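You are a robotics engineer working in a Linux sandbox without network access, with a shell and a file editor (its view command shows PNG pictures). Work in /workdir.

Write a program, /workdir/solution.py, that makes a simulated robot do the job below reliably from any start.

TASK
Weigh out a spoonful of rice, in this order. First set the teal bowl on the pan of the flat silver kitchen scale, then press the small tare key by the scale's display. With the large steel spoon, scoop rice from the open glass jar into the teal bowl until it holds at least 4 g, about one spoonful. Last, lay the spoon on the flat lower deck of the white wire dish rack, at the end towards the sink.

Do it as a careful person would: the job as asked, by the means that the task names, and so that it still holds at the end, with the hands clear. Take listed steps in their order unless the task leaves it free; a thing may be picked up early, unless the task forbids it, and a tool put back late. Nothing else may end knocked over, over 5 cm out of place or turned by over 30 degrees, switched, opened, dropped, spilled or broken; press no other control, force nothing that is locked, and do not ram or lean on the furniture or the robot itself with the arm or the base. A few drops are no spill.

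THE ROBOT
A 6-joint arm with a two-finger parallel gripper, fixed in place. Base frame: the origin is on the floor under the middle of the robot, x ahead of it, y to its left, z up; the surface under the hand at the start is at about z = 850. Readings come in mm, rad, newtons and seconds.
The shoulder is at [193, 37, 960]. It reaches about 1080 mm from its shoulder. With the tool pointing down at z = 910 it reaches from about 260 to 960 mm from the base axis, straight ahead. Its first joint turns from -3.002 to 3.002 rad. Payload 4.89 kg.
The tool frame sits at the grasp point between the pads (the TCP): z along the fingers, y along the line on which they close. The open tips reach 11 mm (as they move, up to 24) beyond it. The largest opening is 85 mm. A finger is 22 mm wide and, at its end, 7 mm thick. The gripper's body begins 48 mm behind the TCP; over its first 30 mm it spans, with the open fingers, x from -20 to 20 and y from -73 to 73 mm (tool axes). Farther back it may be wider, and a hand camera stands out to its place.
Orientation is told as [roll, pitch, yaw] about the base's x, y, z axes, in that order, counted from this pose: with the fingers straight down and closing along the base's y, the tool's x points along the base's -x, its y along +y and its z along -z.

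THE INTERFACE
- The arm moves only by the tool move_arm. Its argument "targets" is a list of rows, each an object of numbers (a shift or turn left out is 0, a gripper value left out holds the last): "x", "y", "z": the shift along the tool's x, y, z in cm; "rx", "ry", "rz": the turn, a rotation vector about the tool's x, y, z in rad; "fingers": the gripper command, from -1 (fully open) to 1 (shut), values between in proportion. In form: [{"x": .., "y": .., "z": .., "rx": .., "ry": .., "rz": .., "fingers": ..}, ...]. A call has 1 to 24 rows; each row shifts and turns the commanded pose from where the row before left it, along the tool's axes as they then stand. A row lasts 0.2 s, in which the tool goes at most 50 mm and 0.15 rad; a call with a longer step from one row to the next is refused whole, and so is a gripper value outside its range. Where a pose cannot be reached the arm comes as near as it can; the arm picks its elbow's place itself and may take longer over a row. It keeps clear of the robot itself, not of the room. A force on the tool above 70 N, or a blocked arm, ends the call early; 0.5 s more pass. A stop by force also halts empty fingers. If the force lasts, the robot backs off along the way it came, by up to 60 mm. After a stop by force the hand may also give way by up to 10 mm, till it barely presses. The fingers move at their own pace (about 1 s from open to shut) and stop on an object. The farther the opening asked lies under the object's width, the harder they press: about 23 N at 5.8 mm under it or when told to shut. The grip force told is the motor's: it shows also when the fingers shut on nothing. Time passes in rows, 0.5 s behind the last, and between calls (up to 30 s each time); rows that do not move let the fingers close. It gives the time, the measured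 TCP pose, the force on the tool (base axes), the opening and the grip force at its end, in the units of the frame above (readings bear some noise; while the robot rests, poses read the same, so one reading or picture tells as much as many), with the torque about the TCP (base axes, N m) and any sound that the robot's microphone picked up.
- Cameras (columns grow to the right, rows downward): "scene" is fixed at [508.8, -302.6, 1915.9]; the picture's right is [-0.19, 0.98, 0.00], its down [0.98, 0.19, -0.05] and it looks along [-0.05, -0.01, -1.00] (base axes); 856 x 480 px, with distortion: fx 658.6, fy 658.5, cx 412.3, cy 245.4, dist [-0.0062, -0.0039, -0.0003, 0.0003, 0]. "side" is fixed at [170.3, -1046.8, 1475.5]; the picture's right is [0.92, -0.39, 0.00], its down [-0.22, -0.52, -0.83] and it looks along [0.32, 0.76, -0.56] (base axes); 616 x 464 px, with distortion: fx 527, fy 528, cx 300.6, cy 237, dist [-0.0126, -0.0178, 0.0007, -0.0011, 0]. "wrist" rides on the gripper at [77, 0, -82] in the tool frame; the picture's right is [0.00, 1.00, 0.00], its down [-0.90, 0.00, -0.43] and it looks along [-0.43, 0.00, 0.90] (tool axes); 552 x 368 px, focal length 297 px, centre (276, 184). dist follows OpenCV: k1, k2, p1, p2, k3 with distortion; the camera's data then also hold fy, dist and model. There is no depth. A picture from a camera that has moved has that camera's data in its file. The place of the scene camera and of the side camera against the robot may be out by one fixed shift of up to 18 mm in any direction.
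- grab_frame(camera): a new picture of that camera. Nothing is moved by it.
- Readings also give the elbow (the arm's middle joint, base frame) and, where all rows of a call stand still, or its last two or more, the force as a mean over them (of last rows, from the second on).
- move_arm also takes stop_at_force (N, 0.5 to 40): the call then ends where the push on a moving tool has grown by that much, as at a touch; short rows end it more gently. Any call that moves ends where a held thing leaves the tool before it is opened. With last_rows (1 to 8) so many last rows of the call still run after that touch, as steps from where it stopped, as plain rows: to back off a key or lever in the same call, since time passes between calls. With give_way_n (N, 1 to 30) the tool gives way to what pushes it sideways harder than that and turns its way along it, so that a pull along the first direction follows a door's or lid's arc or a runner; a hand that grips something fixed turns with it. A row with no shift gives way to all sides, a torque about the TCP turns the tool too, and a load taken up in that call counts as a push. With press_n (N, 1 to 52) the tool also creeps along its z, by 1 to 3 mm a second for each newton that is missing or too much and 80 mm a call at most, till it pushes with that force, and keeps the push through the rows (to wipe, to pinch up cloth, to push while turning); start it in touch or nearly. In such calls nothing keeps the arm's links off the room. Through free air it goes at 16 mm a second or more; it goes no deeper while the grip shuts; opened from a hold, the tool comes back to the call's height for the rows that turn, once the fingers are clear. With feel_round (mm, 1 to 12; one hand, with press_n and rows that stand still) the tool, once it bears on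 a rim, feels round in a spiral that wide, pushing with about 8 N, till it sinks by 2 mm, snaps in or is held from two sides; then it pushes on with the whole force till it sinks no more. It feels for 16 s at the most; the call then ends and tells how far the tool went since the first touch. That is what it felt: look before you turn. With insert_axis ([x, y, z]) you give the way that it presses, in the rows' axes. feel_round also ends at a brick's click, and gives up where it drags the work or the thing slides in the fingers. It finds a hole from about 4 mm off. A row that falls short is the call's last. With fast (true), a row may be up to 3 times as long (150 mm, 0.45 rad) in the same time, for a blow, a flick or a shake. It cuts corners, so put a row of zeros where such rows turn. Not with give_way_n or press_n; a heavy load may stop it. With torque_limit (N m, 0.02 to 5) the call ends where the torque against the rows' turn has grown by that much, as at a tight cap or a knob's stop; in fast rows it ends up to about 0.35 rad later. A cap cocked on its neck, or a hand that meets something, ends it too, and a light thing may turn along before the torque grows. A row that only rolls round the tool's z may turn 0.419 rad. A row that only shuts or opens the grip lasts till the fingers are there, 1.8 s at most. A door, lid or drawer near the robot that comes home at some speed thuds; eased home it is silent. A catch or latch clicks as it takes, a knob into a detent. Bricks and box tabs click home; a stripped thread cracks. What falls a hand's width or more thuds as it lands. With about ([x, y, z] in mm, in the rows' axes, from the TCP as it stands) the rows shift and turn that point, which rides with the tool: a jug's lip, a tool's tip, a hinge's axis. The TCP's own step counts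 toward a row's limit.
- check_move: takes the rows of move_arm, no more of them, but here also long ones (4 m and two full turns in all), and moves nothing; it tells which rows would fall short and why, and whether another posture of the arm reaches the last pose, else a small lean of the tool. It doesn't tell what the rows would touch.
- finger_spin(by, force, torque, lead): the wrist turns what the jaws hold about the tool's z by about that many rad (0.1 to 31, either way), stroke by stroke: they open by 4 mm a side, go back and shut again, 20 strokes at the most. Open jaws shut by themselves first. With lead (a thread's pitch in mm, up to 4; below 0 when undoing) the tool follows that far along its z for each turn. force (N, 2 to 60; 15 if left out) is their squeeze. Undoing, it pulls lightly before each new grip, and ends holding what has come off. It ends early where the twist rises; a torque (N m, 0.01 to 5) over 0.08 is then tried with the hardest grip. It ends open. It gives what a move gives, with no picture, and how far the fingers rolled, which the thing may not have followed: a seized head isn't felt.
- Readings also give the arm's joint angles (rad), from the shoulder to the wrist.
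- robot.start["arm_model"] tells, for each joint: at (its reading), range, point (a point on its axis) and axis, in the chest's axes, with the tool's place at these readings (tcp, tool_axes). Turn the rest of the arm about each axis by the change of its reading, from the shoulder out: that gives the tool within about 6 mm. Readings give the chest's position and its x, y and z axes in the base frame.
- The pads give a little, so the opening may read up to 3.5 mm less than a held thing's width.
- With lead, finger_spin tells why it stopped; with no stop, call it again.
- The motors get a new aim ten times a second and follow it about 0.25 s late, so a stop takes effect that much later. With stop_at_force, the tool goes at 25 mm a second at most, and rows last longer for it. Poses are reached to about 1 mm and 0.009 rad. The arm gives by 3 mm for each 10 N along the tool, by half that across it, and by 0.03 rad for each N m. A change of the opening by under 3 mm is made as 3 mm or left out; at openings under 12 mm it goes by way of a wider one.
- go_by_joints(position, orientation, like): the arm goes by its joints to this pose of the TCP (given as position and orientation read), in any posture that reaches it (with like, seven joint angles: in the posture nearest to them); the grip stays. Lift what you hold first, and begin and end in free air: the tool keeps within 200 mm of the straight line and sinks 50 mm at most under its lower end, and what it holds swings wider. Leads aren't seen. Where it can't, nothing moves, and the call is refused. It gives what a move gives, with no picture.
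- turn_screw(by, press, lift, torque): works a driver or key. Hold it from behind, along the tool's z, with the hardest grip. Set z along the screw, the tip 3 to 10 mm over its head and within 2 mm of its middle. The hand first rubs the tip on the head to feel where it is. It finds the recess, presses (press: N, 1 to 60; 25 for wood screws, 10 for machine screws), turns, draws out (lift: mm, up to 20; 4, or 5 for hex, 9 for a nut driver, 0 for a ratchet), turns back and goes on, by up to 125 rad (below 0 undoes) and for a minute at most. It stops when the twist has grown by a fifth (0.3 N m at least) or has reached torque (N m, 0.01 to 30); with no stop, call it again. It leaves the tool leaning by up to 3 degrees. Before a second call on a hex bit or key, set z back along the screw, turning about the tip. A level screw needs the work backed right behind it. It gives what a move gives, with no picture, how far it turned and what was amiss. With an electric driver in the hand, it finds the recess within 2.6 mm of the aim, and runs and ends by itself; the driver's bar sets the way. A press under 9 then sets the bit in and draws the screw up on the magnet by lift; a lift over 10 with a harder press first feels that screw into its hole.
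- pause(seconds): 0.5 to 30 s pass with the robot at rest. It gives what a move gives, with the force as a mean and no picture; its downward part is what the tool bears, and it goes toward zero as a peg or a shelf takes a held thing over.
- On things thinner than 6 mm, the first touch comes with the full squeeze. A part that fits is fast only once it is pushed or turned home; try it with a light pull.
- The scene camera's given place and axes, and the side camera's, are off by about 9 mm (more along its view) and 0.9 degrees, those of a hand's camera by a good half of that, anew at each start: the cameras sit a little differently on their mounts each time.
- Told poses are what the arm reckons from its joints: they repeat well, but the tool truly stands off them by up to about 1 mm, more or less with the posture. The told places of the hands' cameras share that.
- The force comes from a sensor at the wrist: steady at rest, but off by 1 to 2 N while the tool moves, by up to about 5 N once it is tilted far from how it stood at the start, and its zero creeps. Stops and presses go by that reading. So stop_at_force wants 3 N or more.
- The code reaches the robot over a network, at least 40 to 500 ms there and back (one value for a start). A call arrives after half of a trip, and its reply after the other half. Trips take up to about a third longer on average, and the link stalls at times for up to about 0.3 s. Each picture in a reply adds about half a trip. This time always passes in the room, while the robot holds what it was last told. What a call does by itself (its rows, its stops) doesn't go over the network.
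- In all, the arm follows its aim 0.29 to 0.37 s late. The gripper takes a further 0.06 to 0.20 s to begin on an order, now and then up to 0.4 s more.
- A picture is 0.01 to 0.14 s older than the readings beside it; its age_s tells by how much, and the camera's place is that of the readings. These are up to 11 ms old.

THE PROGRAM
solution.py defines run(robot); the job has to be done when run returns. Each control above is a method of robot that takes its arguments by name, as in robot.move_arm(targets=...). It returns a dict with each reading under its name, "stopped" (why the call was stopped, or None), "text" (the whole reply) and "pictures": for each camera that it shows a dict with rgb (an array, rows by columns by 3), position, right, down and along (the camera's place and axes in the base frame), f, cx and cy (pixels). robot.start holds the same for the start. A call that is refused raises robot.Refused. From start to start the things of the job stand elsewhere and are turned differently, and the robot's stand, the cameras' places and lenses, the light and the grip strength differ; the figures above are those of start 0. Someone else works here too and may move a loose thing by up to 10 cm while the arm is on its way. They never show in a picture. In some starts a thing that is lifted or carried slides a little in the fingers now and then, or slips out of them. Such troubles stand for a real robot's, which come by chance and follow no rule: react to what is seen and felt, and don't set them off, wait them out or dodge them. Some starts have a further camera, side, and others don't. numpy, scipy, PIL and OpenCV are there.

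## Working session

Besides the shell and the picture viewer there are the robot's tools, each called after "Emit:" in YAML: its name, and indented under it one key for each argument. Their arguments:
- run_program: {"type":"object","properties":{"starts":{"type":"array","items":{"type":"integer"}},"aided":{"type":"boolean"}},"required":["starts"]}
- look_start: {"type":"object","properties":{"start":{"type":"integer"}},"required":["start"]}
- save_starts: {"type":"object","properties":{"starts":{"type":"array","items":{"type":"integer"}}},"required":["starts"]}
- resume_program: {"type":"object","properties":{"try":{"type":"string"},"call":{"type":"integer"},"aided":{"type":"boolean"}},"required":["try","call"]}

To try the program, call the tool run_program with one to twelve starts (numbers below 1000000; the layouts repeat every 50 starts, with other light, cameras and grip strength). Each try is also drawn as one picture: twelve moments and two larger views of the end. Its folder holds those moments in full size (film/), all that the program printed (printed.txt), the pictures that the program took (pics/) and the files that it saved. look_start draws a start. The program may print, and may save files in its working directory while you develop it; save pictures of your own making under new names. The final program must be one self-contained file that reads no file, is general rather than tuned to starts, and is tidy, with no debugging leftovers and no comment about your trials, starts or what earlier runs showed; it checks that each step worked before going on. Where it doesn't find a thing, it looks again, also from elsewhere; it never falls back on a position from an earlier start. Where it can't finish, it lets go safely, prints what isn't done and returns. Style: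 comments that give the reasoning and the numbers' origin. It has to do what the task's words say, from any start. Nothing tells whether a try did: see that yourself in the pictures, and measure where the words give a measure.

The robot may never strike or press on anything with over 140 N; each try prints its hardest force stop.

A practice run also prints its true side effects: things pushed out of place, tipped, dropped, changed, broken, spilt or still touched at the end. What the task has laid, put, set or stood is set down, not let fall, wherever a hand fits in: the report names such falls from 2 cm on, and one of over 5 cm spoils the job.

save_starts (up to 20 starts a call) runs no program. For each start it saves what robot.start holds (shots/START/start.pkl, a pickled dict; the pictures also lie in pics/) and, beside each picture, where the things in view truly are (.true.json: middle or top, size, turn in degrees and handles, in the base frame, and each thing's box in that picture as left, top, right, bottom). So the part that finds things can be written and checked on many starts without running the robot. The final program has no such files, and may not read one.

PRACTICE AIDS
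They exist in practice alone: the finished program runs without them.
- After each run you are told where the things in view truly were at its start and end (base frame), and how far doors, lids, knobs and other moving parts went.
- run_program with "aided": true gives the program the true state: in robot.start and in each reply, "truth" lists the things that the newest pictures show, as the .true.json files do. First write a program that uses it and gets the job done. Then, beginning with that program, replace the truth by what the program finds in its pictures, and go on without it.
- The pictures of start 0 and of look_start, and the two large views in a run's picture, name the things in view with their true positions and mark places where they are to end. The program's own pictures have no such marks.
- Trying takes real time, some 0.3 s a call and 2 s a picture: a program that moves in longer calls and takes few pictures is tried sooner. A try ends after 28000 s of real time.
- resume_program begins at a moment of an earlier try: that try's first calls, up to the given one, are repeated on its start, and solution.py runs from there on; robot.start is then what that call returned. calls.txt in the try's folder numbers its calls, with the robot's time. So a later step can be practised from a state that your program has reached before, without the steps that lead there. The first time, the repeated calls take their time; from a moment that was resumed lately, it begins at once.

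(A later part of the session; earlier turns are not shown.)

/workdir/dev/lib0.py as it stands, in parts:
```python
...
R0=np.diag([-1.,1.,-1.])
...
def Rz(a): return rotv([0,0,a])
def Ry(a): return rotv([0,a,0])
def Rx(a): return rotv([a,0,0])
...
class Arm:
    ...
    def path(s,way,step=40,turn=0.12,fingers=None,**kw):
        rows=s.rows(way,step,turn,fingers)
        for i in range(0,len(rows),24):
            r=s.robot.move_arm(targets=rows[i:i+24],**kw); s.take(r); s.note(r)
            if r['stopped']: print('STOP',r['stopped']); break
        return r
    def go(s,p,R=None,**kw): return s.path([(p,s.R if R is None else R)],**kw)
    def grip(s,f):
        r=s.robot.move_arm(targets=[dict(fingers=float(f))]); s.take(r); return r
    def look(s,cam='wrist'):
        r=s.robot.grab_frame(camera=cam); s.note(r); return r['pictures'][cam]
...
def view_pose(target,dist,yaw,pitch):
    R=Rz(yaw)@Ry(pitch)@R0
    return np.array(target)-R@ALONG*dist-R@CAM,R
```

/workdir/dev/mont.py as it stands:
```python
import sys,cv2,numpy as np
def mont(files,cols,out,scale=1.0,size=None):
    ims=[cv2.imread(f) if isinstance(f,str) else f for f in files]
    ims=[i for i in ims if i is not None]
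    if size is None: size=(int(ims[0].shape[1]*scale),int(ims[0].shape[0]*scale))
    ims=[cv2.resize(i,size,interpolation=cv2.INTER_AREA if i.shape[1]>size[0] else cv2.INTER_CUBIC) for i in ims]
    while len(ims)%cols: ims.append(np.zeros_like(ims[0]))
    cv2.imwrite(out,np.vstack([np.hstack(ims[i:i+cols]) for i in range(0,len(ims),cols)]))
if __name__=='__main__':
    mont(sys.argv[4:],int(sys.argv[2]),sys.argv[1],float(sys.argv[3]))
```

View /workdir/dev/m3.png

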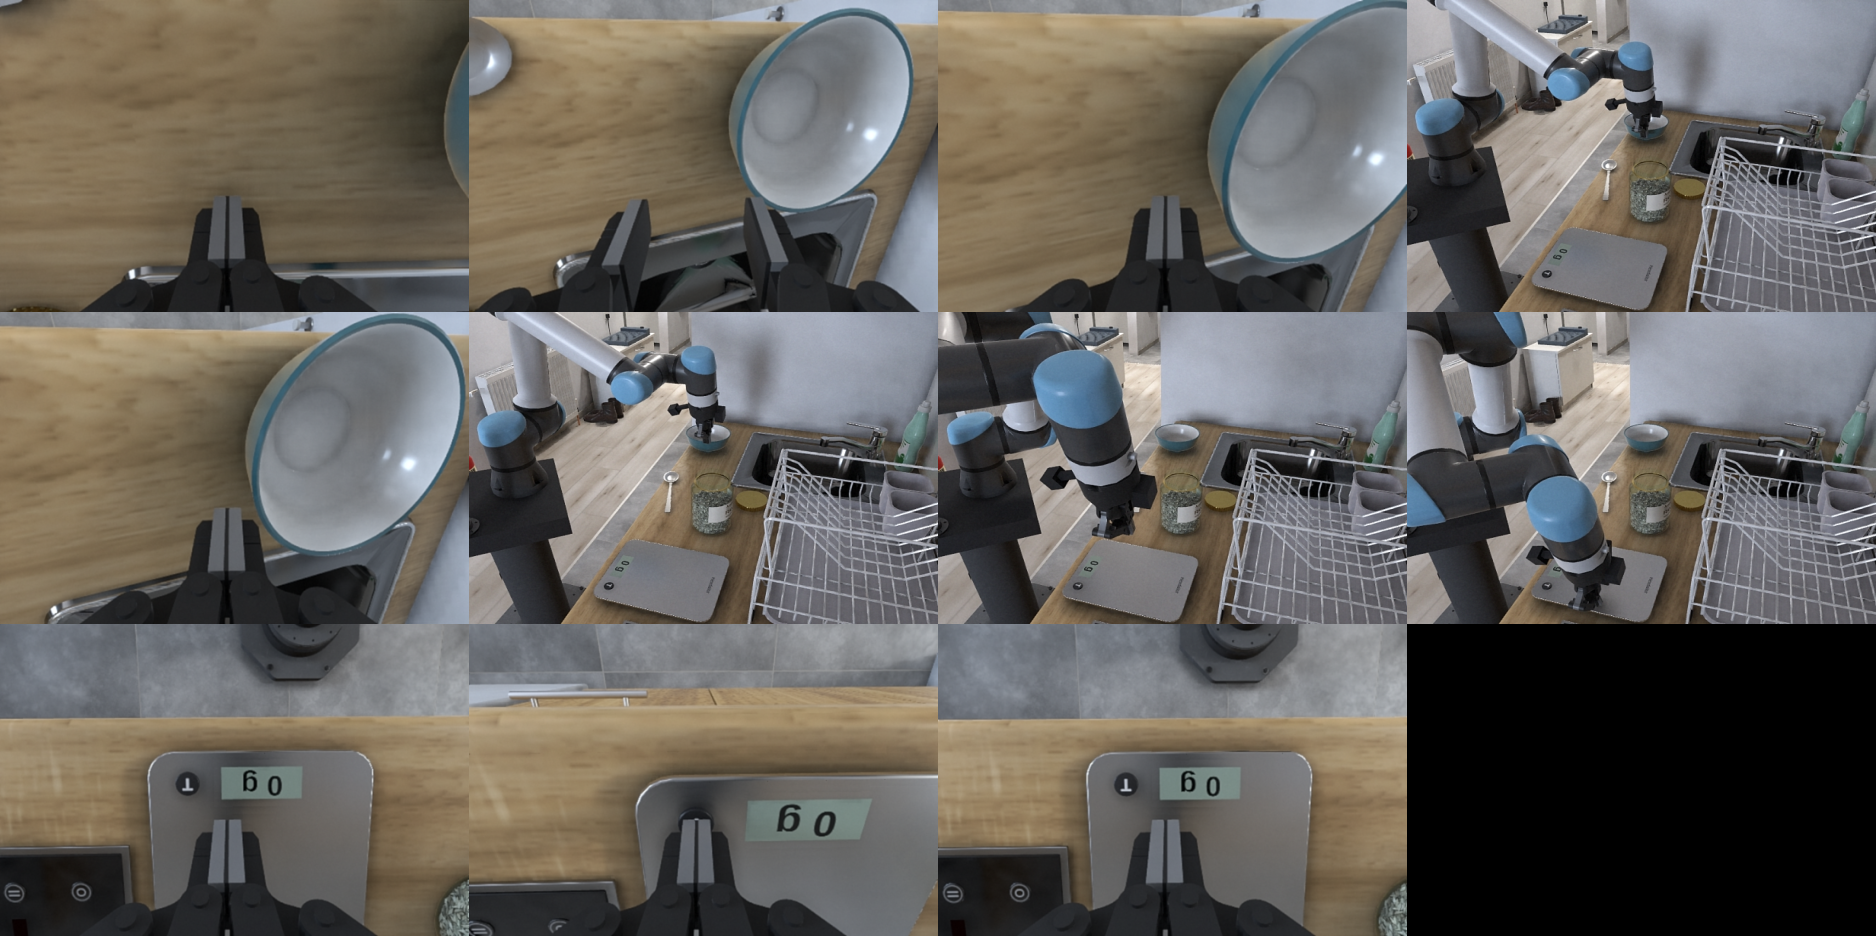

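```bash
cd /workdir; cat >> dev/lib0.py <<'E'
def brief(r): return ' '.join(f"{k}={r[k]}" for k in ('time_s','position','orientation','wrist_force','moment','opening','gripper_force','heard','joint angles') if k in r)+(' STOP' if r['stopped'] else '')
def tr(T,n): return n,{k:v for k,v in T[n].items() if k not in('name','size')}
Z=np.array([0,0,1.])
def spoon_R(head,pitch):
    # tool x has heading `head`, dips by pitch below horizontal
    return Rz(head+np.pi)@Ry(-pitch)@R0
E
cat > solution.py <<'E'
import sys,os
sys.path.insert(0,'/workdir/dev')
from lib0 import *
def run(robot):
    a=Arm(robot); T=a.truth
    jar=np.array(T['rice jar']['centre']); sp=np.array(T['spoon']['centre']); bowl=np.array(T['bowl']['centre']); pan=np.array(T['kitchen scale pan']['top']); rack=np.array(T['dish rack']['top'])
    btn=np.array(T['kitchen scale tare button']['centre'])
    yaw=np.radians(T['dish rack']['yaw']+90)
    V=Rz(yaw)@[1,0,0]; U=Rz(yaw)@[0,1,0]
    R=Rz(yaw)@R0
    a.grip(0)
    tilt=0.3
    Rb=Rz(yaw)@Rx(tilt)@R0
    g=bowl-U*63; g[2]=903
    a.go([g[0],g[1],1100],Rb); a.go(g-Rb[:,2]*70,Rb); a.look(); print(tr(T,'bowl'))
    bowl=np.array(T['bowl']['centre']);g=bowl-U*63; g[2]=903
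    r=a.go(g,Rb,step=5,stop_at_force=6); print(brief(r))
    r=a.grip(1); print(brief(r)); a.look(); print(tr(T,'bowl'))
    r=a.go(g+Z*40,Rb,step=10); print(brief(r)); a.look(); a.look('side'); print(tr(T,'bowl'))
    a.go(g+Z*175,Rb)
    g2=pan-U*63; g2[2]=903+18
    a.go([g2[0],g2[1],g[2]+175],Rb); a.look('side'); print(tr(T,'bowl'))
    r=a.go(g2+Z*15,Rb); print(brief(r))
    r=a.go(g2-Z*10,Rb,step=2,stop_at_force=4); print(brief(r))
    a.grip(0.2); a.look('side'); print(tr(T,'bowl'))
    a.go(g2-Rb[:,2]*70,Rb); a.grip(1)
    p,Rv=view_pose(btn+U*30,220,yaw,0.2); a.go(p,Rv); a.look()
    a.go(btn+Z*100,R); a.go(btn+Z*34,R); a.look()
    r=a.go(btn+Z*15,R,step=1,stop_at_force=8); print(brief(r))
    a.go(btn+Z*100,R); a.go(p,Rv); a.look(); print(tr(T,'bowl'),tr(T,'kitchen scale pan'))
    a.go([a.p[0],a.p[1],1080],R)
    a.go([sp[0],sp[1],1080],R); a.look(); print(tr(T,'spoon'))
E
```

```text
(no output)
```

Emit:
run_program:
  starts: [0]
  aided: true

```text
start 0: the program ran to its end; ended at 40 s after 31 calls; force stops 0; side effects: none; picture: runs/004_start0/film.png
truly, at the start (base frame, mm): bowl middle [608.0, -102.0, 880.0], turned -50.0 degrees; kitchen scale pan top [317.0, -572.0, 868.0], turned -129.0 degrees; kitchen scale tare button middle [202.0, -549.0, 869.0], slid to -0.0 (shut 0.0, open 2.0); spoon middle [417.0, -266.0, 853.0], turned 67.0 degrees; rice jar middle [458.0, -431.0, 924.0], turned 37.0 degrees; dish rack top [703.0, -566.0, 901.0], turned -129.0 degrees; kitchen scale middle [303.0, -561.0, 859.0], turned -129.0 degrees
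truly, at the end (base frame, mm): bowl middle [317.0, -572.0, 898.0], turned -48.0 degrees; kitchen scale pan top [317.0, -572.0, 868.0], turned -129.0 degrees; kitchen scale tare button middle [202.0, -549.0, 869.0], slid to -0.0 (shut 0.0, open 2.0); spoon middle [417.0, -266.0, 853.0], turned 67.0 degrees; rice jar middle [458.0, -431.0, 924.0], turned 37.0 degrees; dish rack top [703.0, -566.0, 901.0], turned -129.0 degrees; lid middle [584.0, -390.0, 858.0], turned 141.0 degrees; kitchen scale middle [303.0, -561.0, 859.0], turned -129.0 degrees
truly, parts that move: kitchen scale tare button slides from 0 (shut) to 2 (open) mm: -0 at the start, -0 to 1.5 on the way, -0 at the end; tap spout turns from -28 (shut) to 28 (open) degrees: 0 at the start, 0 to 0 on the way, 0 at the end; hob power key slides from 0 (shut) to 2 (open) mm: -0 at the start, -0 to -0 on the way, -0 at the end; back ring key slides from 0 (shut) to 2 (open) mm: -0 at the start, -0 to -0 on the way, -0 at the end; front ring key slides from 0 (shut) to 2 (open) mm: -0 at the start, -0 to -0 on the way, -0 at the end
('bowl', {'centre': [608.0, -102.0, 880.0], 'yaw': -50.0, 'tilt': 0, 'foot_top_z': [850.0, 909.0]})
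time_s=9.4 position=[567.3, -150.6, 902.7] orientation=[0.295, -0.005, -0.681] wrist_force=[0.6, 0.0, 0.2] moment=[-0.02, 0.08, 0.03] opening=42.4 gripper_force=0.0 joint angles=[-0.686, 0.19, 0.0, 2.051, 2.244, 1.276, -0.005]
time_s=10.8 position=[567.4, -150.7, 902.8] orientation=[0.295, -0.003, -0.682] wrist_force=[0.9, -0.2, 0.0] moment=[-0.03, 0.05, -0.03] opening=6.4 gripper_force=22.4 joint angles=[-0.684, 0.19, 0.0, 2.051, 2.243, 1.276, -0.003]
('bowl', {'centre': [607.0, -101.0, 880.0], 'yaw': -49.0, 'tilt': 0, 'foot_top_z': [850.0, 909.0]})
time_s=12.6 position=[568.1, -151.5, 943.5] orientation=[0.297, 0.001, -0.681] wrist_force=[0.8, 0.1, -2.6] moment=[-0.19, 0.21, -0.01] opening=6.4 gripper_force=22.5 joint angles=[-0.686, 0.133, 0.0, 1.991, 2.121, 1.274, -0.007]
('bowl', {'centre': [607.0, -102.0, 920.0], 'yaw': -48.0, 'tilt': 0, 'foot_top_z': [891.0, 950.0]})
('bowl', {'centre': [319.0, -571.0, 1056.0], 'yaw': -48.0, 'tilt': 0, 'foot_top_z': [1026.0, 1086.0]})
time_s=20.0 position=[277.6, -621.5, 935.8] orientation=[0.297, -0.003, -0.679] wrist_force=[0.4, -0.1, -2.0] moment=[-0.2, 0.19, -0.01] opening=6.4 gripper_force=22.3 joint angles=[-1.515, 0.541, 0.0, 1.382, 1.703, 1.37, -0.857]
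STOP stopped in row 11: the force on the tool changed by as much as was asked; the commanded pose now lies on the row's line, as far along as the tool got
time_s=22.7 position=[277.8, -621.3, 920.8] orientation=[0.297, -0.003, -0.679] wrist_force=[1.0, 0.2, -2.1] moment=[-0.19, 0.26, 0.0] opening=6.4 gripper_force=22.7 joint angles=[-1.513, 0.553, 0.0, 1.403, 1.737, 1.372, -0.857] STOP
('bowl', {'centre': [317.0, -572.0, 898.0], 'yaw': -48.0, 'tilt': 0, 'foot_top_z': [868.0, 927.0]})
STOP stopped in row 16: the force on the tool changed by as much as was asked; the commanded pose now lies on the row's line, as far along as the tool got
time_s=34.5 position=[201.9, -549.2, 893.0] orientation=[-0.003, -0.002, -0.677] wrist_force=[0.0, -0.4, 1.8] moment=[0.02, -0.01, 0.01] opening=0.0 gripper_force=13.3 heard=click joint angles=[-1.557, 0.318, 0.0, 1.88, 2.199, 1.571, -0.878] STOP
('bowl', {'centre': [317.0, -572.0, 898.0], 'yaw': -48.0, 'tilt': 0, 'foot_top_z': [868.0, 927.0]}) ('kitchen scale pan', {'top': [317.0, -572.0, 868.0], 'yaw': -129.0})
('spoon', {'centre': [417.0, -266.0, 853.0], 'yaw': 67.0, 'tilt': 0, 'foot_top_z': [850.0, 856.0]})
```

```bash
cd /workdir; python3 dev/mont.py dev/m3.png 4 0.85 $(ls runs/004_start0/pics/*.png | tail -n +4); tail -3 runs/004_start0/calls.txt
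```

```text
29 37.9 s move_arm
30 40.4 s move_arm
31 40.4 s grab_frame
```

View /workdir/dev/m3.png

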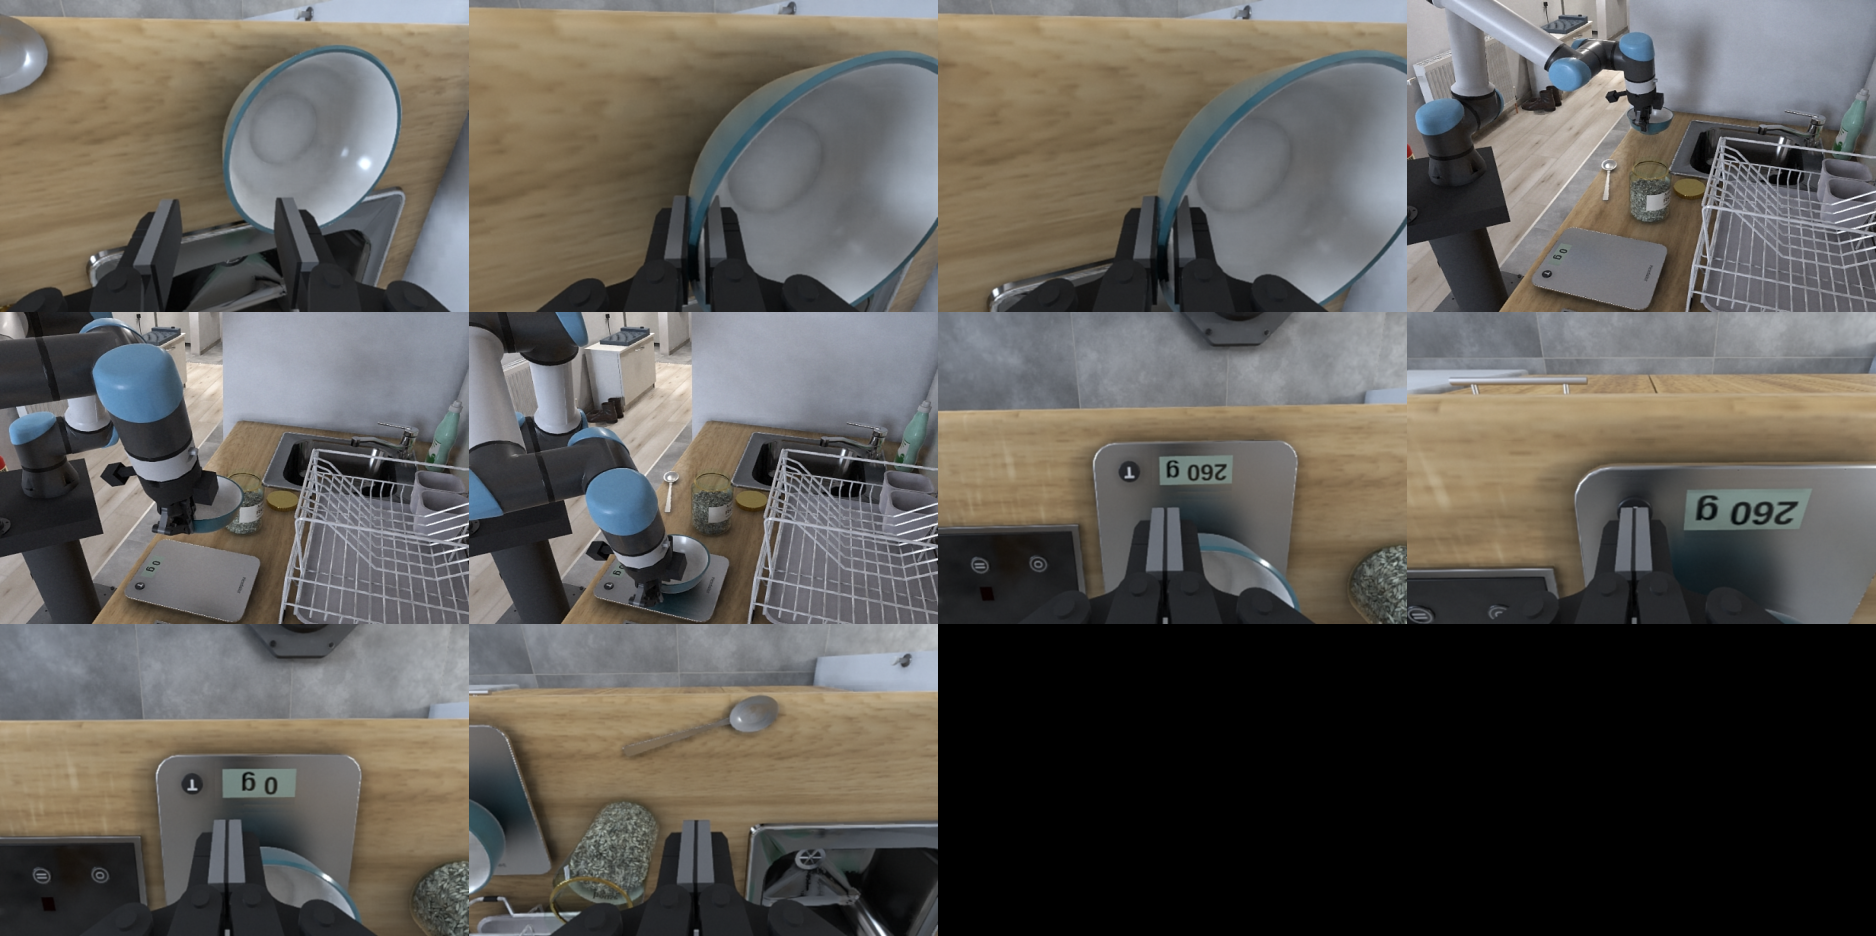

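```bash
cd /workdir; cat > solution.py <<'E'
import sys,os
sys.path.insert(0,'/workdir/dev')
from lib0 import *
def run(robot):
    a=Arm(robot); T=a.truth
    for al in (0,0.35,0.6,0.9):
        sp=np.array(T['spoon']['centre']); head=np.radians(T['spoon']['yaw']); d=Rz(head)@[1,0,0]
        a.grip(0.4)
        R=spoon_R(head,-al)
        tip=np.array([-11 if al>0 else 0,0,24.2])
        g=sp-d*78; g[2]=850
        p=g-R@tip
        a.go(p+Z*100,R); a.go(p+Z*8,R); a.look()
        r=a.go(p-Z*6,R,step=1.5,stop_at_force=4); print('al',al,'expected',p[2],brief(r))
        p=a.p.copy()
        r=a.go(p+Z*0.3,R)
        r=a.grip(1); print(brief(r))
        r=a.go(p+Z*40,R,step=10); print(brief(r)); a.look(); a.look('side');print(tr(T,'spoon'))
        # dip the spoon by 0.25 rad and press its tip on the counter
        R2=spoon_R(head,-al+0.25)
        a.go(g+Z*48-R2@tip,R2); a.look('side'); print(tr(T,'spoon'))
        for h in (44,42,40,38,36,33,30,25):
            a.go(g+Z*h-R2@tip,R2); r=robot.pause(seconds=0.5); print(h,r['wrist_force'],r['moment'])
        a.go(g+Z*60-R2@tip,R2); a.look('side'); print(tr(T,'spoon'))
        a.go(p+Z*30,R); a.go(p+Z*1,R,step=5); a.grip(0.4); a.go(p+Z*100,R); a.look('side'); print(tr(T,'spoon'))
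E
```

```text
(no output)
```

Emit:
resume_program:
  try: "runs/004_start0"
  call: 31
  aided: true

```text
start 0: the program ran to its end; ended at 171 s after 140 calls; force stops 1, the hardest at 70 N; side effects: none; picture: runs/005_start0/film.png
truly, at the start (base frame, mm): bowl middle [608.0, -102.0, 880.0], turned -50.0 degrees; kitchen scale pan top [317.0, -572.0, 868.0], turned -129.0 degrees; kitchen scale tare button middle [202.0, -549.0, 869.0], slid to -0.0 (shut 0.0, open 2.0); spoon middle [417.0, -266.0, 853.0], turned 67.0 degrees; rice jar middle [458.0, -431.0, 924.0], turned 37.0 degrees; dish rack top [703.0, -566.0, 901.0], turned -129.0 degrees; kitchen scale middle [303.0, -561.0, 859.0], turned -129.0 degrees
truly, at the end (base frame, mm): bowl middle [317.0, -572.0, 898.0], turned -48.0 degrees; kitchen scale pan top [317.0, -572.0, 868.0], turned -129.0 degrees; kitchen scale tare button middle [202.0, -549.0, 869.0], slid to -0.0 (shut 0.0, open 2.0); spoon middle [416.0, -264.0, 853.0], turned 67.0 degrees; rice jar middle [464.0, -430.0, 924.0], turned 34.0 degrees; dish rack top [703.0, -566.0, 901.0], turned -129.0 degrees; lid middle [584.0, -390.0, 858.0], turned 141.0 degrees; kitchen scale middle [303.0, -561.0, 859.0], turned -129.0 degrees; hob power key middle [215.0, -680.0, 856.0], slid to -0.0 (shut 0.0, open 2.0); dish rack middle [663.0, -663.0, 988.0], turned -129.0 degrees; drip tray middle [663.0, -663.0, 869.0], turned -129.0 degrees; back ring key middle [180.0, -722.0, 856.0], slid to -0.0 (shut 0.0, open 2.0)
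truly, parts that move: kitchen scale tare button slides from 0 (shut) to 2 (open) mm: -0 at the start, -0 to 1.5 on the way, -0 at the end; tap spout turns from -28 (shut) to 28 (open) degrees: 0 at the start, 0 to 0 on the way, 0 at the end; hob power key slides from 0 (shut) to 2 (open) mm: -0 at the start, -0 to -0 on the way, -0 at the end; back ring key slides from 0 (shut) to 2 (open) mm: -0 at the start, -0 to -0 on the way, -0 at the end; front ring key slides from 0 (shut) to 2 (open) mm: -0 at the start, -0 to -0 on the way, -0 at the end; right sink cupboard door turns from 0 (shut) to 100 (open) degrees: 0 at the start, 0 to 0 on the way, 0 at the end
83.0, -339.6, 960.6] orientation=[0.002, 0.595, -1.972] wrist_force=[1.3, 0.8, -0.5] moment=[-0.08, 0.15, 0.04] opening=0.0 gripper_force=17.9 joint angles=[-1.297, 0.185, 0.0, 1.834, 1.534, 1.213, 0.586]
('spoon', {'centre': [416.0, -264.0, 853.0], 'yaw': 67.0, 'tilt': 0, 'foot_top_z': [850.0, 856.0]})
('spoon', {'centre': [416.0, -264.0, 853.0], 'yaw': 67.0, 'tilt': 0, 'foot_top_z': [850.0, 856.0]})
44 [1.5, 0.1, 0.1] [-0.04, 0.2, 0.05]
42 [1.3, 0.2, 0.1] [-0.07, 0.18, 0.04]
40 [0.8, 0.0, 0.0] [-0.04, 0.1, 0.02]
38 [1.0, 0.0, -0.3] [-0.01, 0.14, 0.04]
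36 [0.5, 0.2, 0.2] [-0.07, 0.08, -0.01]
33 [0.9, 0.6, 0.0] [-0.11, 0.11, 0.03]
30 [1.2, -0.2, 0.2] [-0.01, 0.18, 0.03]
25 [0.3, 0.4, 0.5] [-0.13, 0.06, 0.0]
('spoon', {'centre': [416.0, -264.0, 853.0], 'yaw': 67.0, 'tilt': 0, 'foot_top_z': [850.0, 856.0]})
('spoon', {'centre': [416.0, -264.0, 853.0], 'yaw': 67.0, 'tilt': 0, 'foot_top_z': [850.0, 856.0]})
STOP stopped in row 8: the force on the tool changed by as much as was asked; the commanded pose now lies on the row's line, as far along as the tool got
al 0.9 expected 873.6595572380523 time_s=144.6 position=[381.3, -347.4, 873.4] orientation=[0.0, 0.9, -1.97] wrist_force=[3.1, 0.8, -0.9] moment=[-0.03, 0.22, 0.25] opening=25.9 gripper_force=0.0 joint angles=[-1.361, 0.456, 0.0, 1.792, 1.447, 1.107, 0.408] STOP
time_s=146.6 position=[381.3, -347.4, 873.7] orientation=[0.0, 0.9, -1.97] wrist_force=[3.3, 0.6, 0.0] moment=[-0.03, 0.2, 0.23] opening=12.0 gripper_force=22.9 joint angles=[-1.363, 0.456, 0.0, 1.792, 1.445, 1.107, 0.408]
time_s=148.0 position=[381.0, -346.6, 913.5] orientation=[0.0, 0.895, -1.97] wrist_force=[3.1, 0.3, -1.6] moment=[-0.02, 0.26, 0.23] opening=12.0 gripper_force=23.0 joint angles=[-1.361, 0.396, 0.0, 1.759, 1.358, 1.108, 0.412]
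('spoon', {'centre': [416.0, -264.0, 893.0], 'yaw': 67.0, 'tilt': 0, 'foot_top_z': [889.0, 896.0]})
('spoon', {'centre': [415.0, -266.0, 883.0], 'yaw': 67.0, 'tilt': 14, 'foot_top_z': [856.0, 909.0]})
44 [2.0, 0.2, -0.5] [-0.13, 0.26, 0.09]
42 [1.7, 0.4, -1.1] [-0.09, 0.18, 0.1]
40 [2.3, 0.8, -0.8] [-0.16, 0.27, 0.11]
38 [2.6, 0.7, 0.2] [-0.08, 0.29, 0.18]
36 [2.1, 0.5, 0.0] [-0.04, 0.23, 0.15]
33 [2.1, 0.3, 0.0] [-0.04, 0.23, 0.11]
30 [2.0, 0.3, -0.4] [-0.1, 0.24, 0.12]
25 [2.0, 0.5, -0.1] [-0.03, 0.24, 0.13]
('spoon', {'centre': [415.0, -265.0, 900.0], 'yaw': 67.0, 'tilt': 9, 'foot_top_z': [882.0, 919.0]})
('spoon', {'centre': [416.0, -264.0, 853.0], 'yaw': 67.0, 'tilt': 0, 'foot_top_z': [850.0, 856.0]})
```

```bash
cd /workdir; cut -c1-260 runs/005_start0/printed.txt | head -75;  python3 dev/mont.py dev/m3.png 4 0.85 $(ls runs/005_start0/pics/*wrist.png | tail -n 8)
```

```text
STOP stopped in row 8: the force on the tool changed by as much as was asked; the commanded pose now lies on the row's line, as far along as the tool got
al 0 expected 874.2 time_s=48.5 position=[386.1, -336.9, 873.9] orientation=[0.005, 0.002, -1.969] wrist_force=[0.3, 0.3, 0.5] moment=[-0.06, 0.05, 0.01] opening=25.9 gripper_force=0.0 joint angles=[-1.094, 0.141, 0.0, 2.171, 2.316, 1.567, 0.876] STOP
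time_s=50.5 position=[386.2, -337.0, 874.3] orientation=[-0.002, -0.003, -1.971] wrist_force=[0.8, 0.0, 0.7] moment=[0.02, 0.05, -0.03] opening=12.0 gripper_force=22.8 joint angles=[-1.089, 0.143, 0.0, 2.168, 2.311, 1.574, 0.881]
time_s=52.0 position=[386.5, -337.1, 914.0] orientation=[0.002, 0.007, -1.969] wrist_force=[-0.3, 0.2, -0.4] moment=[-0.06, -0.02, -0.03] opening=12.0 gripper_force=22.6 joint angles=[-1.094, 0.072, 0.0, 2.117, 2.187, 1.566, 0.874]
('spoon', {'centre': [417.0, -265.0, 893.0], 'yaw': 67.0, 'tilt': 1, 'foot_top_z': [890.0, 897.0]})
('spoon', {'centre': [416.0, -268.0, 881.0], 'yaw': 67.0, 'tilt': 15, 'foot_top_z': [855.0, 908.0]})
44 [-0.8, -0.1, -0.8] [-0.04, -0.08, 0.02]
42 [-0.4, -0.1, -0.7] [-0.01, -0.02, 0.0]
40 [-0.2, -0.6, 0.1] [0.1, -0.04, -0.01]
38 [-0.5, -0.8, 0.2] [0.22, -0.1, 0.03]
36 [0.0, 0.3, 0.9] [0.09, -0.04, 0.01]
33 [-0.3, -0.5, 1.0] [0.19, -0.08, 0.0]
30 [-0.7, -0.6, 0.5] [0.11, -0.13, 0.01]
25 [-0.3, -1.0, 0.9] [0.26, -0.08, -0.01]
('spoon', {'centre': [417.0, -266.0, 900.0], 'yaw': 67.0, 'tilt': 10, 'foot_top_z': [881.0, 919.0]})
('spoon', {'centre': [416.0, -265.0, 853.0], 'yaw': 67.0, 'tilt': 0, 'foot_top_z': [850.0, 856.0]})
STOP stopped in row 8: the force on the tool changed by as much as was asked; the commanded pose now lies on the row's line, as far along as the tool got
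al 0.35 expected 876.5046955329166 time_s=80.9 position=[386.5, -334.6, 876.2] orientation=[0.0, 0.352, -1.971] wrist_force=[0.8, -0.1, 0.3] moment=[-0.03, 0.12, 0.02] opening=25.3 gripper_force=0.0 joint angles=[-1.218, 0.204, 0.0, 2.046, 1.988, 1.333, 0.721]
time_s=83.0 position=[386.6, -334.7, 876.6] orientation=[-0.007, 0.347, -1.982] wrist_force=[1.1, -0.5, 1.1] moment=[-0.03, 0.09, 0.02] opening=12.0 gripper_force=22.9 joint angles=[-1.215, 0.204, 0.0, 2.046, 1.99, 1.339, 0.735]
time_s=84.4 position=[385.7, -334.1, 916.2] orientation=[-0.002, 0.351, -1.97] wrist_force=[1.0, 0.5, -0.3] moment=[-0.14, 0.16, 0.02] opening=12.0 gripper_force=23.3 joint angles=[-1.218, 0.141, 0.0, 1.998, 1.878, 1.335, 0.721]
('spoon', {'centre': [414.0, -264.0, 893.0], 'yaw': 68.0, 'tilt': 0, 'foot_top_z': [890.0, 896.0]})
('spoon', {'centre': [415.0, -267.0, 881.0], 'yaw': 68.0, 'tilt': 14, 'foot_top_z': [855.0, 908.0]})
44 [0.2, 0.0, -0.4] [-0.05, 0.05, 0.0]
42 [0.2, -0.1, -0.1] [-0.02, 0.06, 0.02]
40 [0.2, 0.2, 0.1] [-0.05, 0.03, 0.01]
38 [-0.2, 0.1, 0.4] [0.04, -0.01, 0.01]
36 [0.4, -0.1, 1.1] [-0.02, 0.06, 0.02]
33 [0.3, 0.0, 0.4] [0.03, 0.06, 0.0]
30 [0.7, -0.2, 0.8] [0.05, 0.09, 0.02]
25 [0.3, 0.0, 0.8] [0.0, 0.02, -0.03]
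('spoon', {'centre': [416.0, -265.0, 901.0], 'yaw': 67.0, 'tilt': 9, 'foot_top_z': [884.0, 918.0]})
('spoon', {'centre': [416.0, -264.0, 853.0], 'yaw': 67.0, 'tilt': 0, 'foot_top_z': [850.0, 856.0]})
STOP stopped in row 3: the force on the tool passed its limit at 70 N (the readings are from after the stop); the commanded pose is now the measured one
STOP stopped in row 3: the force on the tool changed by as much as was asked; the commanded pose now lies on the row's line, as far along as the tool got
al 0.6 expected 876.1841890881597 time_s=112.2 position=[383.1, -339.6, 920.9] orientation=[-0.004, 0.602, -1.974] wrist_force=[1.7, 0.5, -0.2] moment=[-0.08, 0.21, 0.1] opening=25.9 gripper_force=0.2 joint angles=[-1.297, 0.237, 0.0, 1.885, 1.628, 1.211, 0.58
time_s=114.3 position=[383.1, -339.6, 921.0] orientation=[-0.005, 0.602, -1.974] wrist_force=[1.8, 0.4, -0.3] moment=[-0.09, 0.22, 0.09] opening=0.0 gripper_force=18.5 joint angles=[-1.297, 0.237, 0.0, 1.885, 1.627, 1.211, 0.585]
time_s=115.7 position=[383.0, -339.6, 960.6] orientation=[0.002, 0.595, -1.972] wrist_force=[1.3, 0.8, -0.5] moment=[-0.08, 0.15, 0.04] opening=0.0 gripper_force=17.9 joint angles=[-1.297, 0.185, 0.0, 1.834, 1.534, 1.213, 0.586]
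('spoon', {'centre': [416.0, -264.0, 853.0], 'yaw': 67.0, 'tilt': 0, 'foot_top_z': [850.0, 856.0]})
('spoon', {'centre': [416.0, -264.0, 853.0], 'yaw': 67.0, 'tilt': 0, 'foot_top_z': [850.0, 856.0]})
44 [1.5, 0.1, 0.1] [-0.04, 0.2, 0.05]
42 [1.3, 0.2, 0.1] [-0.07, 0.18, 0.04]
40 [0.8, 0.0, 0.0] [-0.04, 0.1, 0.02]
38 [1.0, 0.0, -0.3] [-0.01, 0.14, 0.04]
36 [0.5, 0.2, 0.2] [-0.07, 0.08, -0.01]
33 [0.9, 0.6, 0.0] [-0.11, 0.11, 0.03]
30 [1.2, -0.2, 0.2] [-0.01, 0.18, 0.03]
25 [0.3, 0.4, 0.5] [-0.13, 0.06, 0.0]
('spoon', {'centre': [416.0, -264.0, 853.0], 'yaw': 67.0, 'tilt': 0, 'foot_top_z': [850.0, 856.0]})
('spoon', {'centre': [416.0, -264.0, 853.0], 'yaw': 67.0, 'tilt': 0, 'foot_top_z': [850.0, 856.0]})
STOP stopped in row 8: the force on the tool changed by as much as was asked; the commanded pose now lies on the row's line, as far along as the tool got
al 0.9 expected 873.6595572380523 time_s=144.6 position=[381.3, -347.4, 873.4] orientation=[0.0, 0.9, -1.97] wrist_force=[3.1, 0.8, -0.9] moment=[-0.03, 0.22, 0.25] opening=25.9 gripper_force=0.0 joint angles=[-1.361, 0.456, 0.0, 1.792, 1.447, 1.107, 0.408] ST
time_s=146.6 position=[381.3, -347.4, 873.7] orientation=[0.0, 0.9, -1.97] wrist_force=[3.3, 0.6, 0.0] moment=[-0.03, 0.2, 0.23] opening=12.0 gripper_force=22.9 joint angles=[-1.363, 0.456, 0.0, 1.792, 1.445, 1.107, 0.408]
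time_s=148.0 position=[381.0, -346.6, 913.5] orientation=[0.0, 0.895, -1.97] wrist_force=[3.1, 0.3, -1.6] moment=[-0.02, 0.26, 0.23] opening=12.0 gripper_force=23.0 joint angles=[-1.361, 0.396, 0.0, 1.759, 1.358, 1.108, 0.412]
('spoon', {'centre': [416.0, -264.0, 893.0], 'yaw': 67.0, 'tilt': 0, 'foot_top_z': [889.0, 896.0]})
('spoon', {'centre': [415.0, -266.0, 883.0], 'yaw': 67.0, 'tilt': 14, 'foot_top_z': [856.0, 909.0]})
44 [2.0, 0.2, -0.5] [-0.13, 0.26, 0.09]
42 [1.7, 0.4, -1.1] [-0.09, 0.18, 0.1]
40 [2.3, 0.8, -0.8] [-0.16, 0.27, 0.11]
38 [2.6, 0.7, 0.2] [-0.08, 0.29, 0.18]
36 [2.1, 0.5, 0.0] [-0.04, 0.23, 0.15]
33 [2.1, 0.3, 0.0] [-0.04, 0.23, 0.11]
30 [2.0, 0.3, -0.4] [-0.1, 0.24, 0.12]
25 [2.0, 0.5, -0.1] [-0.03, 0.24, 0.13]
('spoon', {'centre': [415.0, -265.0, 900.0], 'yaw': 67.0, 'tilt': 9, 'foot_top_z': [882.0, 919.0]})
('spoon', {'centre': [416.0, -264.0, 853.0], 'yaw': 67.0, 'tilt': 0, 'foot_top_z': [850.0, 856.0]})
```

View /workdir/dev/m3.png

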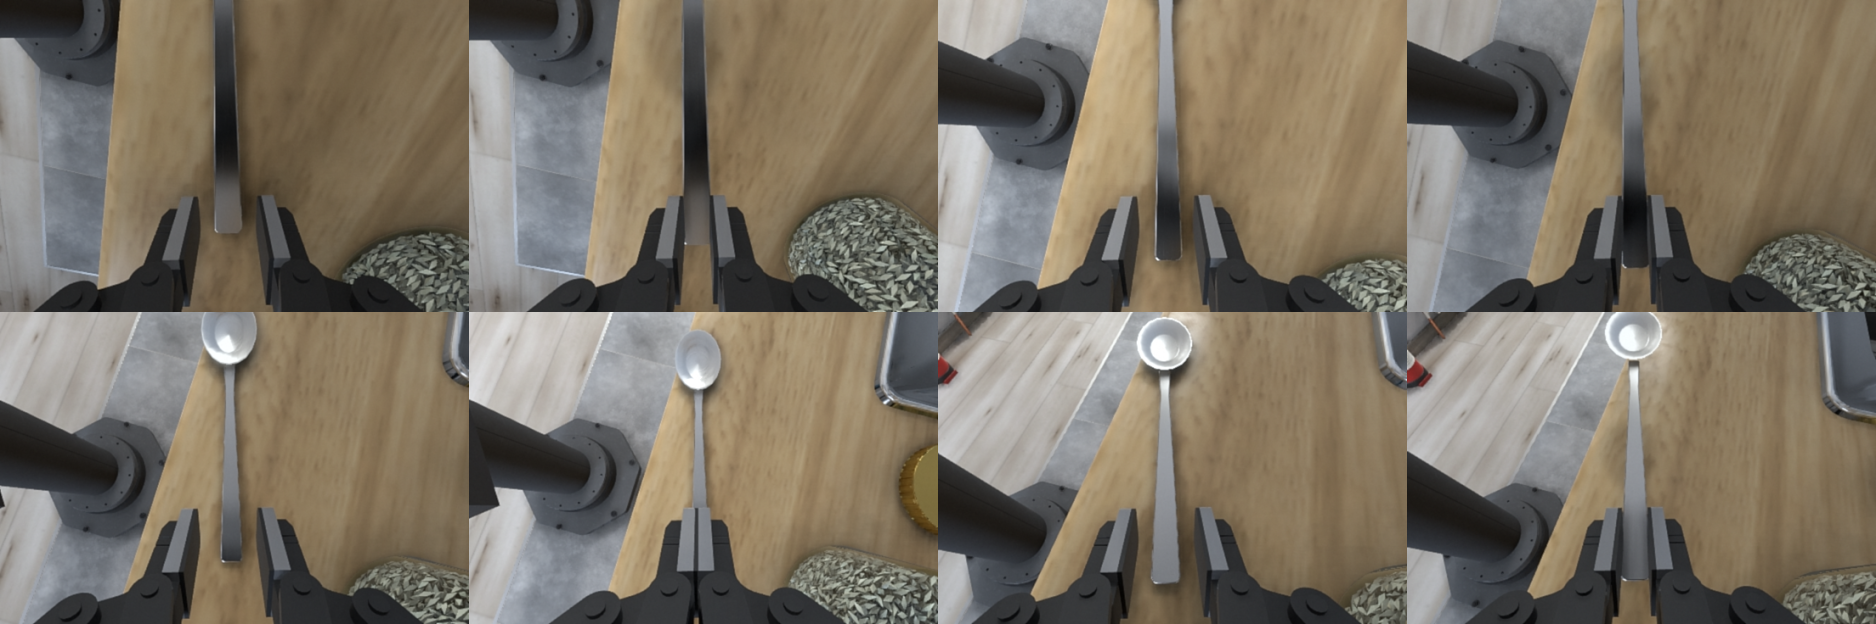

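View /workdir/runs/005_start0/film.png

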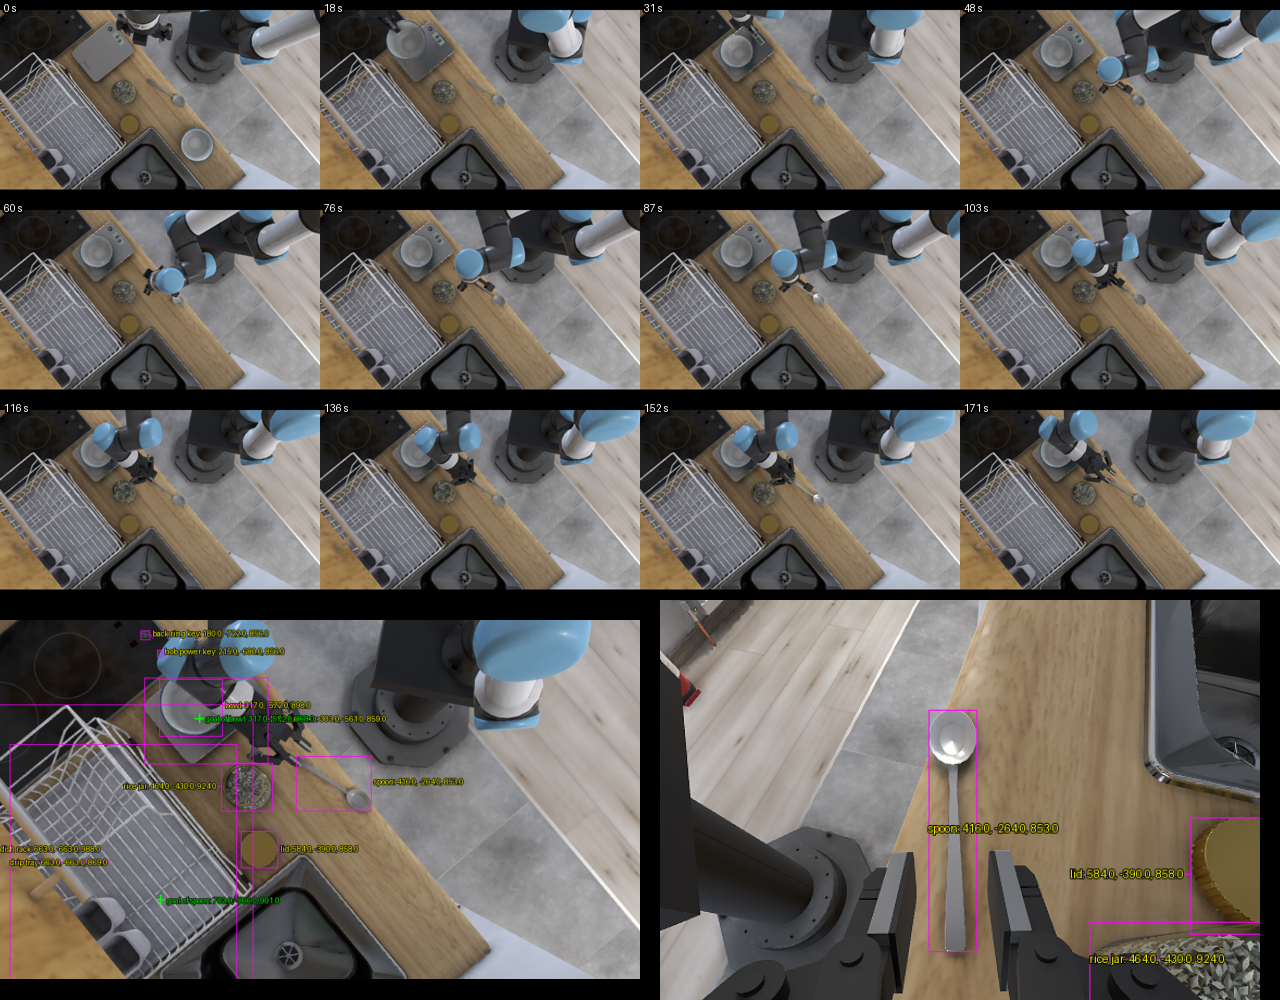

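```bash
cd /workdir; cat > dev/cam.py <<'E'
import json,cv2,numpy as np
def load(f):
    c=json.load(open(f.replace('.png','.json')))
    for k in ('position','right','down','along'): c[k]=np.array(c[k])
    c['rgb']=cv2.imread(f)[:,:,::-1].copy(); return c
def proj(c,P):
    P=np.atleast_2d(P)-c['position']; z=P@c['along']
    return np.stack([c['cx']+c['f']*(P@c['right'])/z,c['cy']+c['f']*(P@c['down'])/z],-1)
def hit(c,uv,z):
    uv=np.atleast_2d(uv).astype(float)
    d=c['along']+np.outer((uv[:,0]-c['cx'])/c['f'],c['right'])+np.outer((uv[:,1]-c['cy'])/c['f'],c['down'])
    return c['position']+d*((z-c['position'][2])/d[:,2])[:,None]
def crop(f,x0,y0,x1,y1,s):
    return cv2.resize(cv2.imread(f)[y0:y1,x0:x1],None,fx=s,fy=s,interpolation=cv2.INTER_CUBIC)
E
python3 - <<'E'
import sys; sys.path.insert(0,'dev')
from cam import *; from mont import mont
a=crop('runs/002_start0/pics/004_wrist.png',195,110,345,260,4)
b=crop('runs/002_start0/pics/009_wrist.png',180,65,360,245,600/180)
c=crop('shots/4/pics/000_side.png',210,220,340,350,600/130)
d=crop('shots/1/pics/000_side.png',130,100,360,330,600/230)
e=crop('shots/5/pics/000_side.png',110,30,280,200,600/170)
f=crop('shots/0/pics/000_side.png',100,0,260,160,600/160)
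mont([a,b,c,d,e,f],3,'dev/m1.png',size=(600,600))
E
```

```text
(no output)
```

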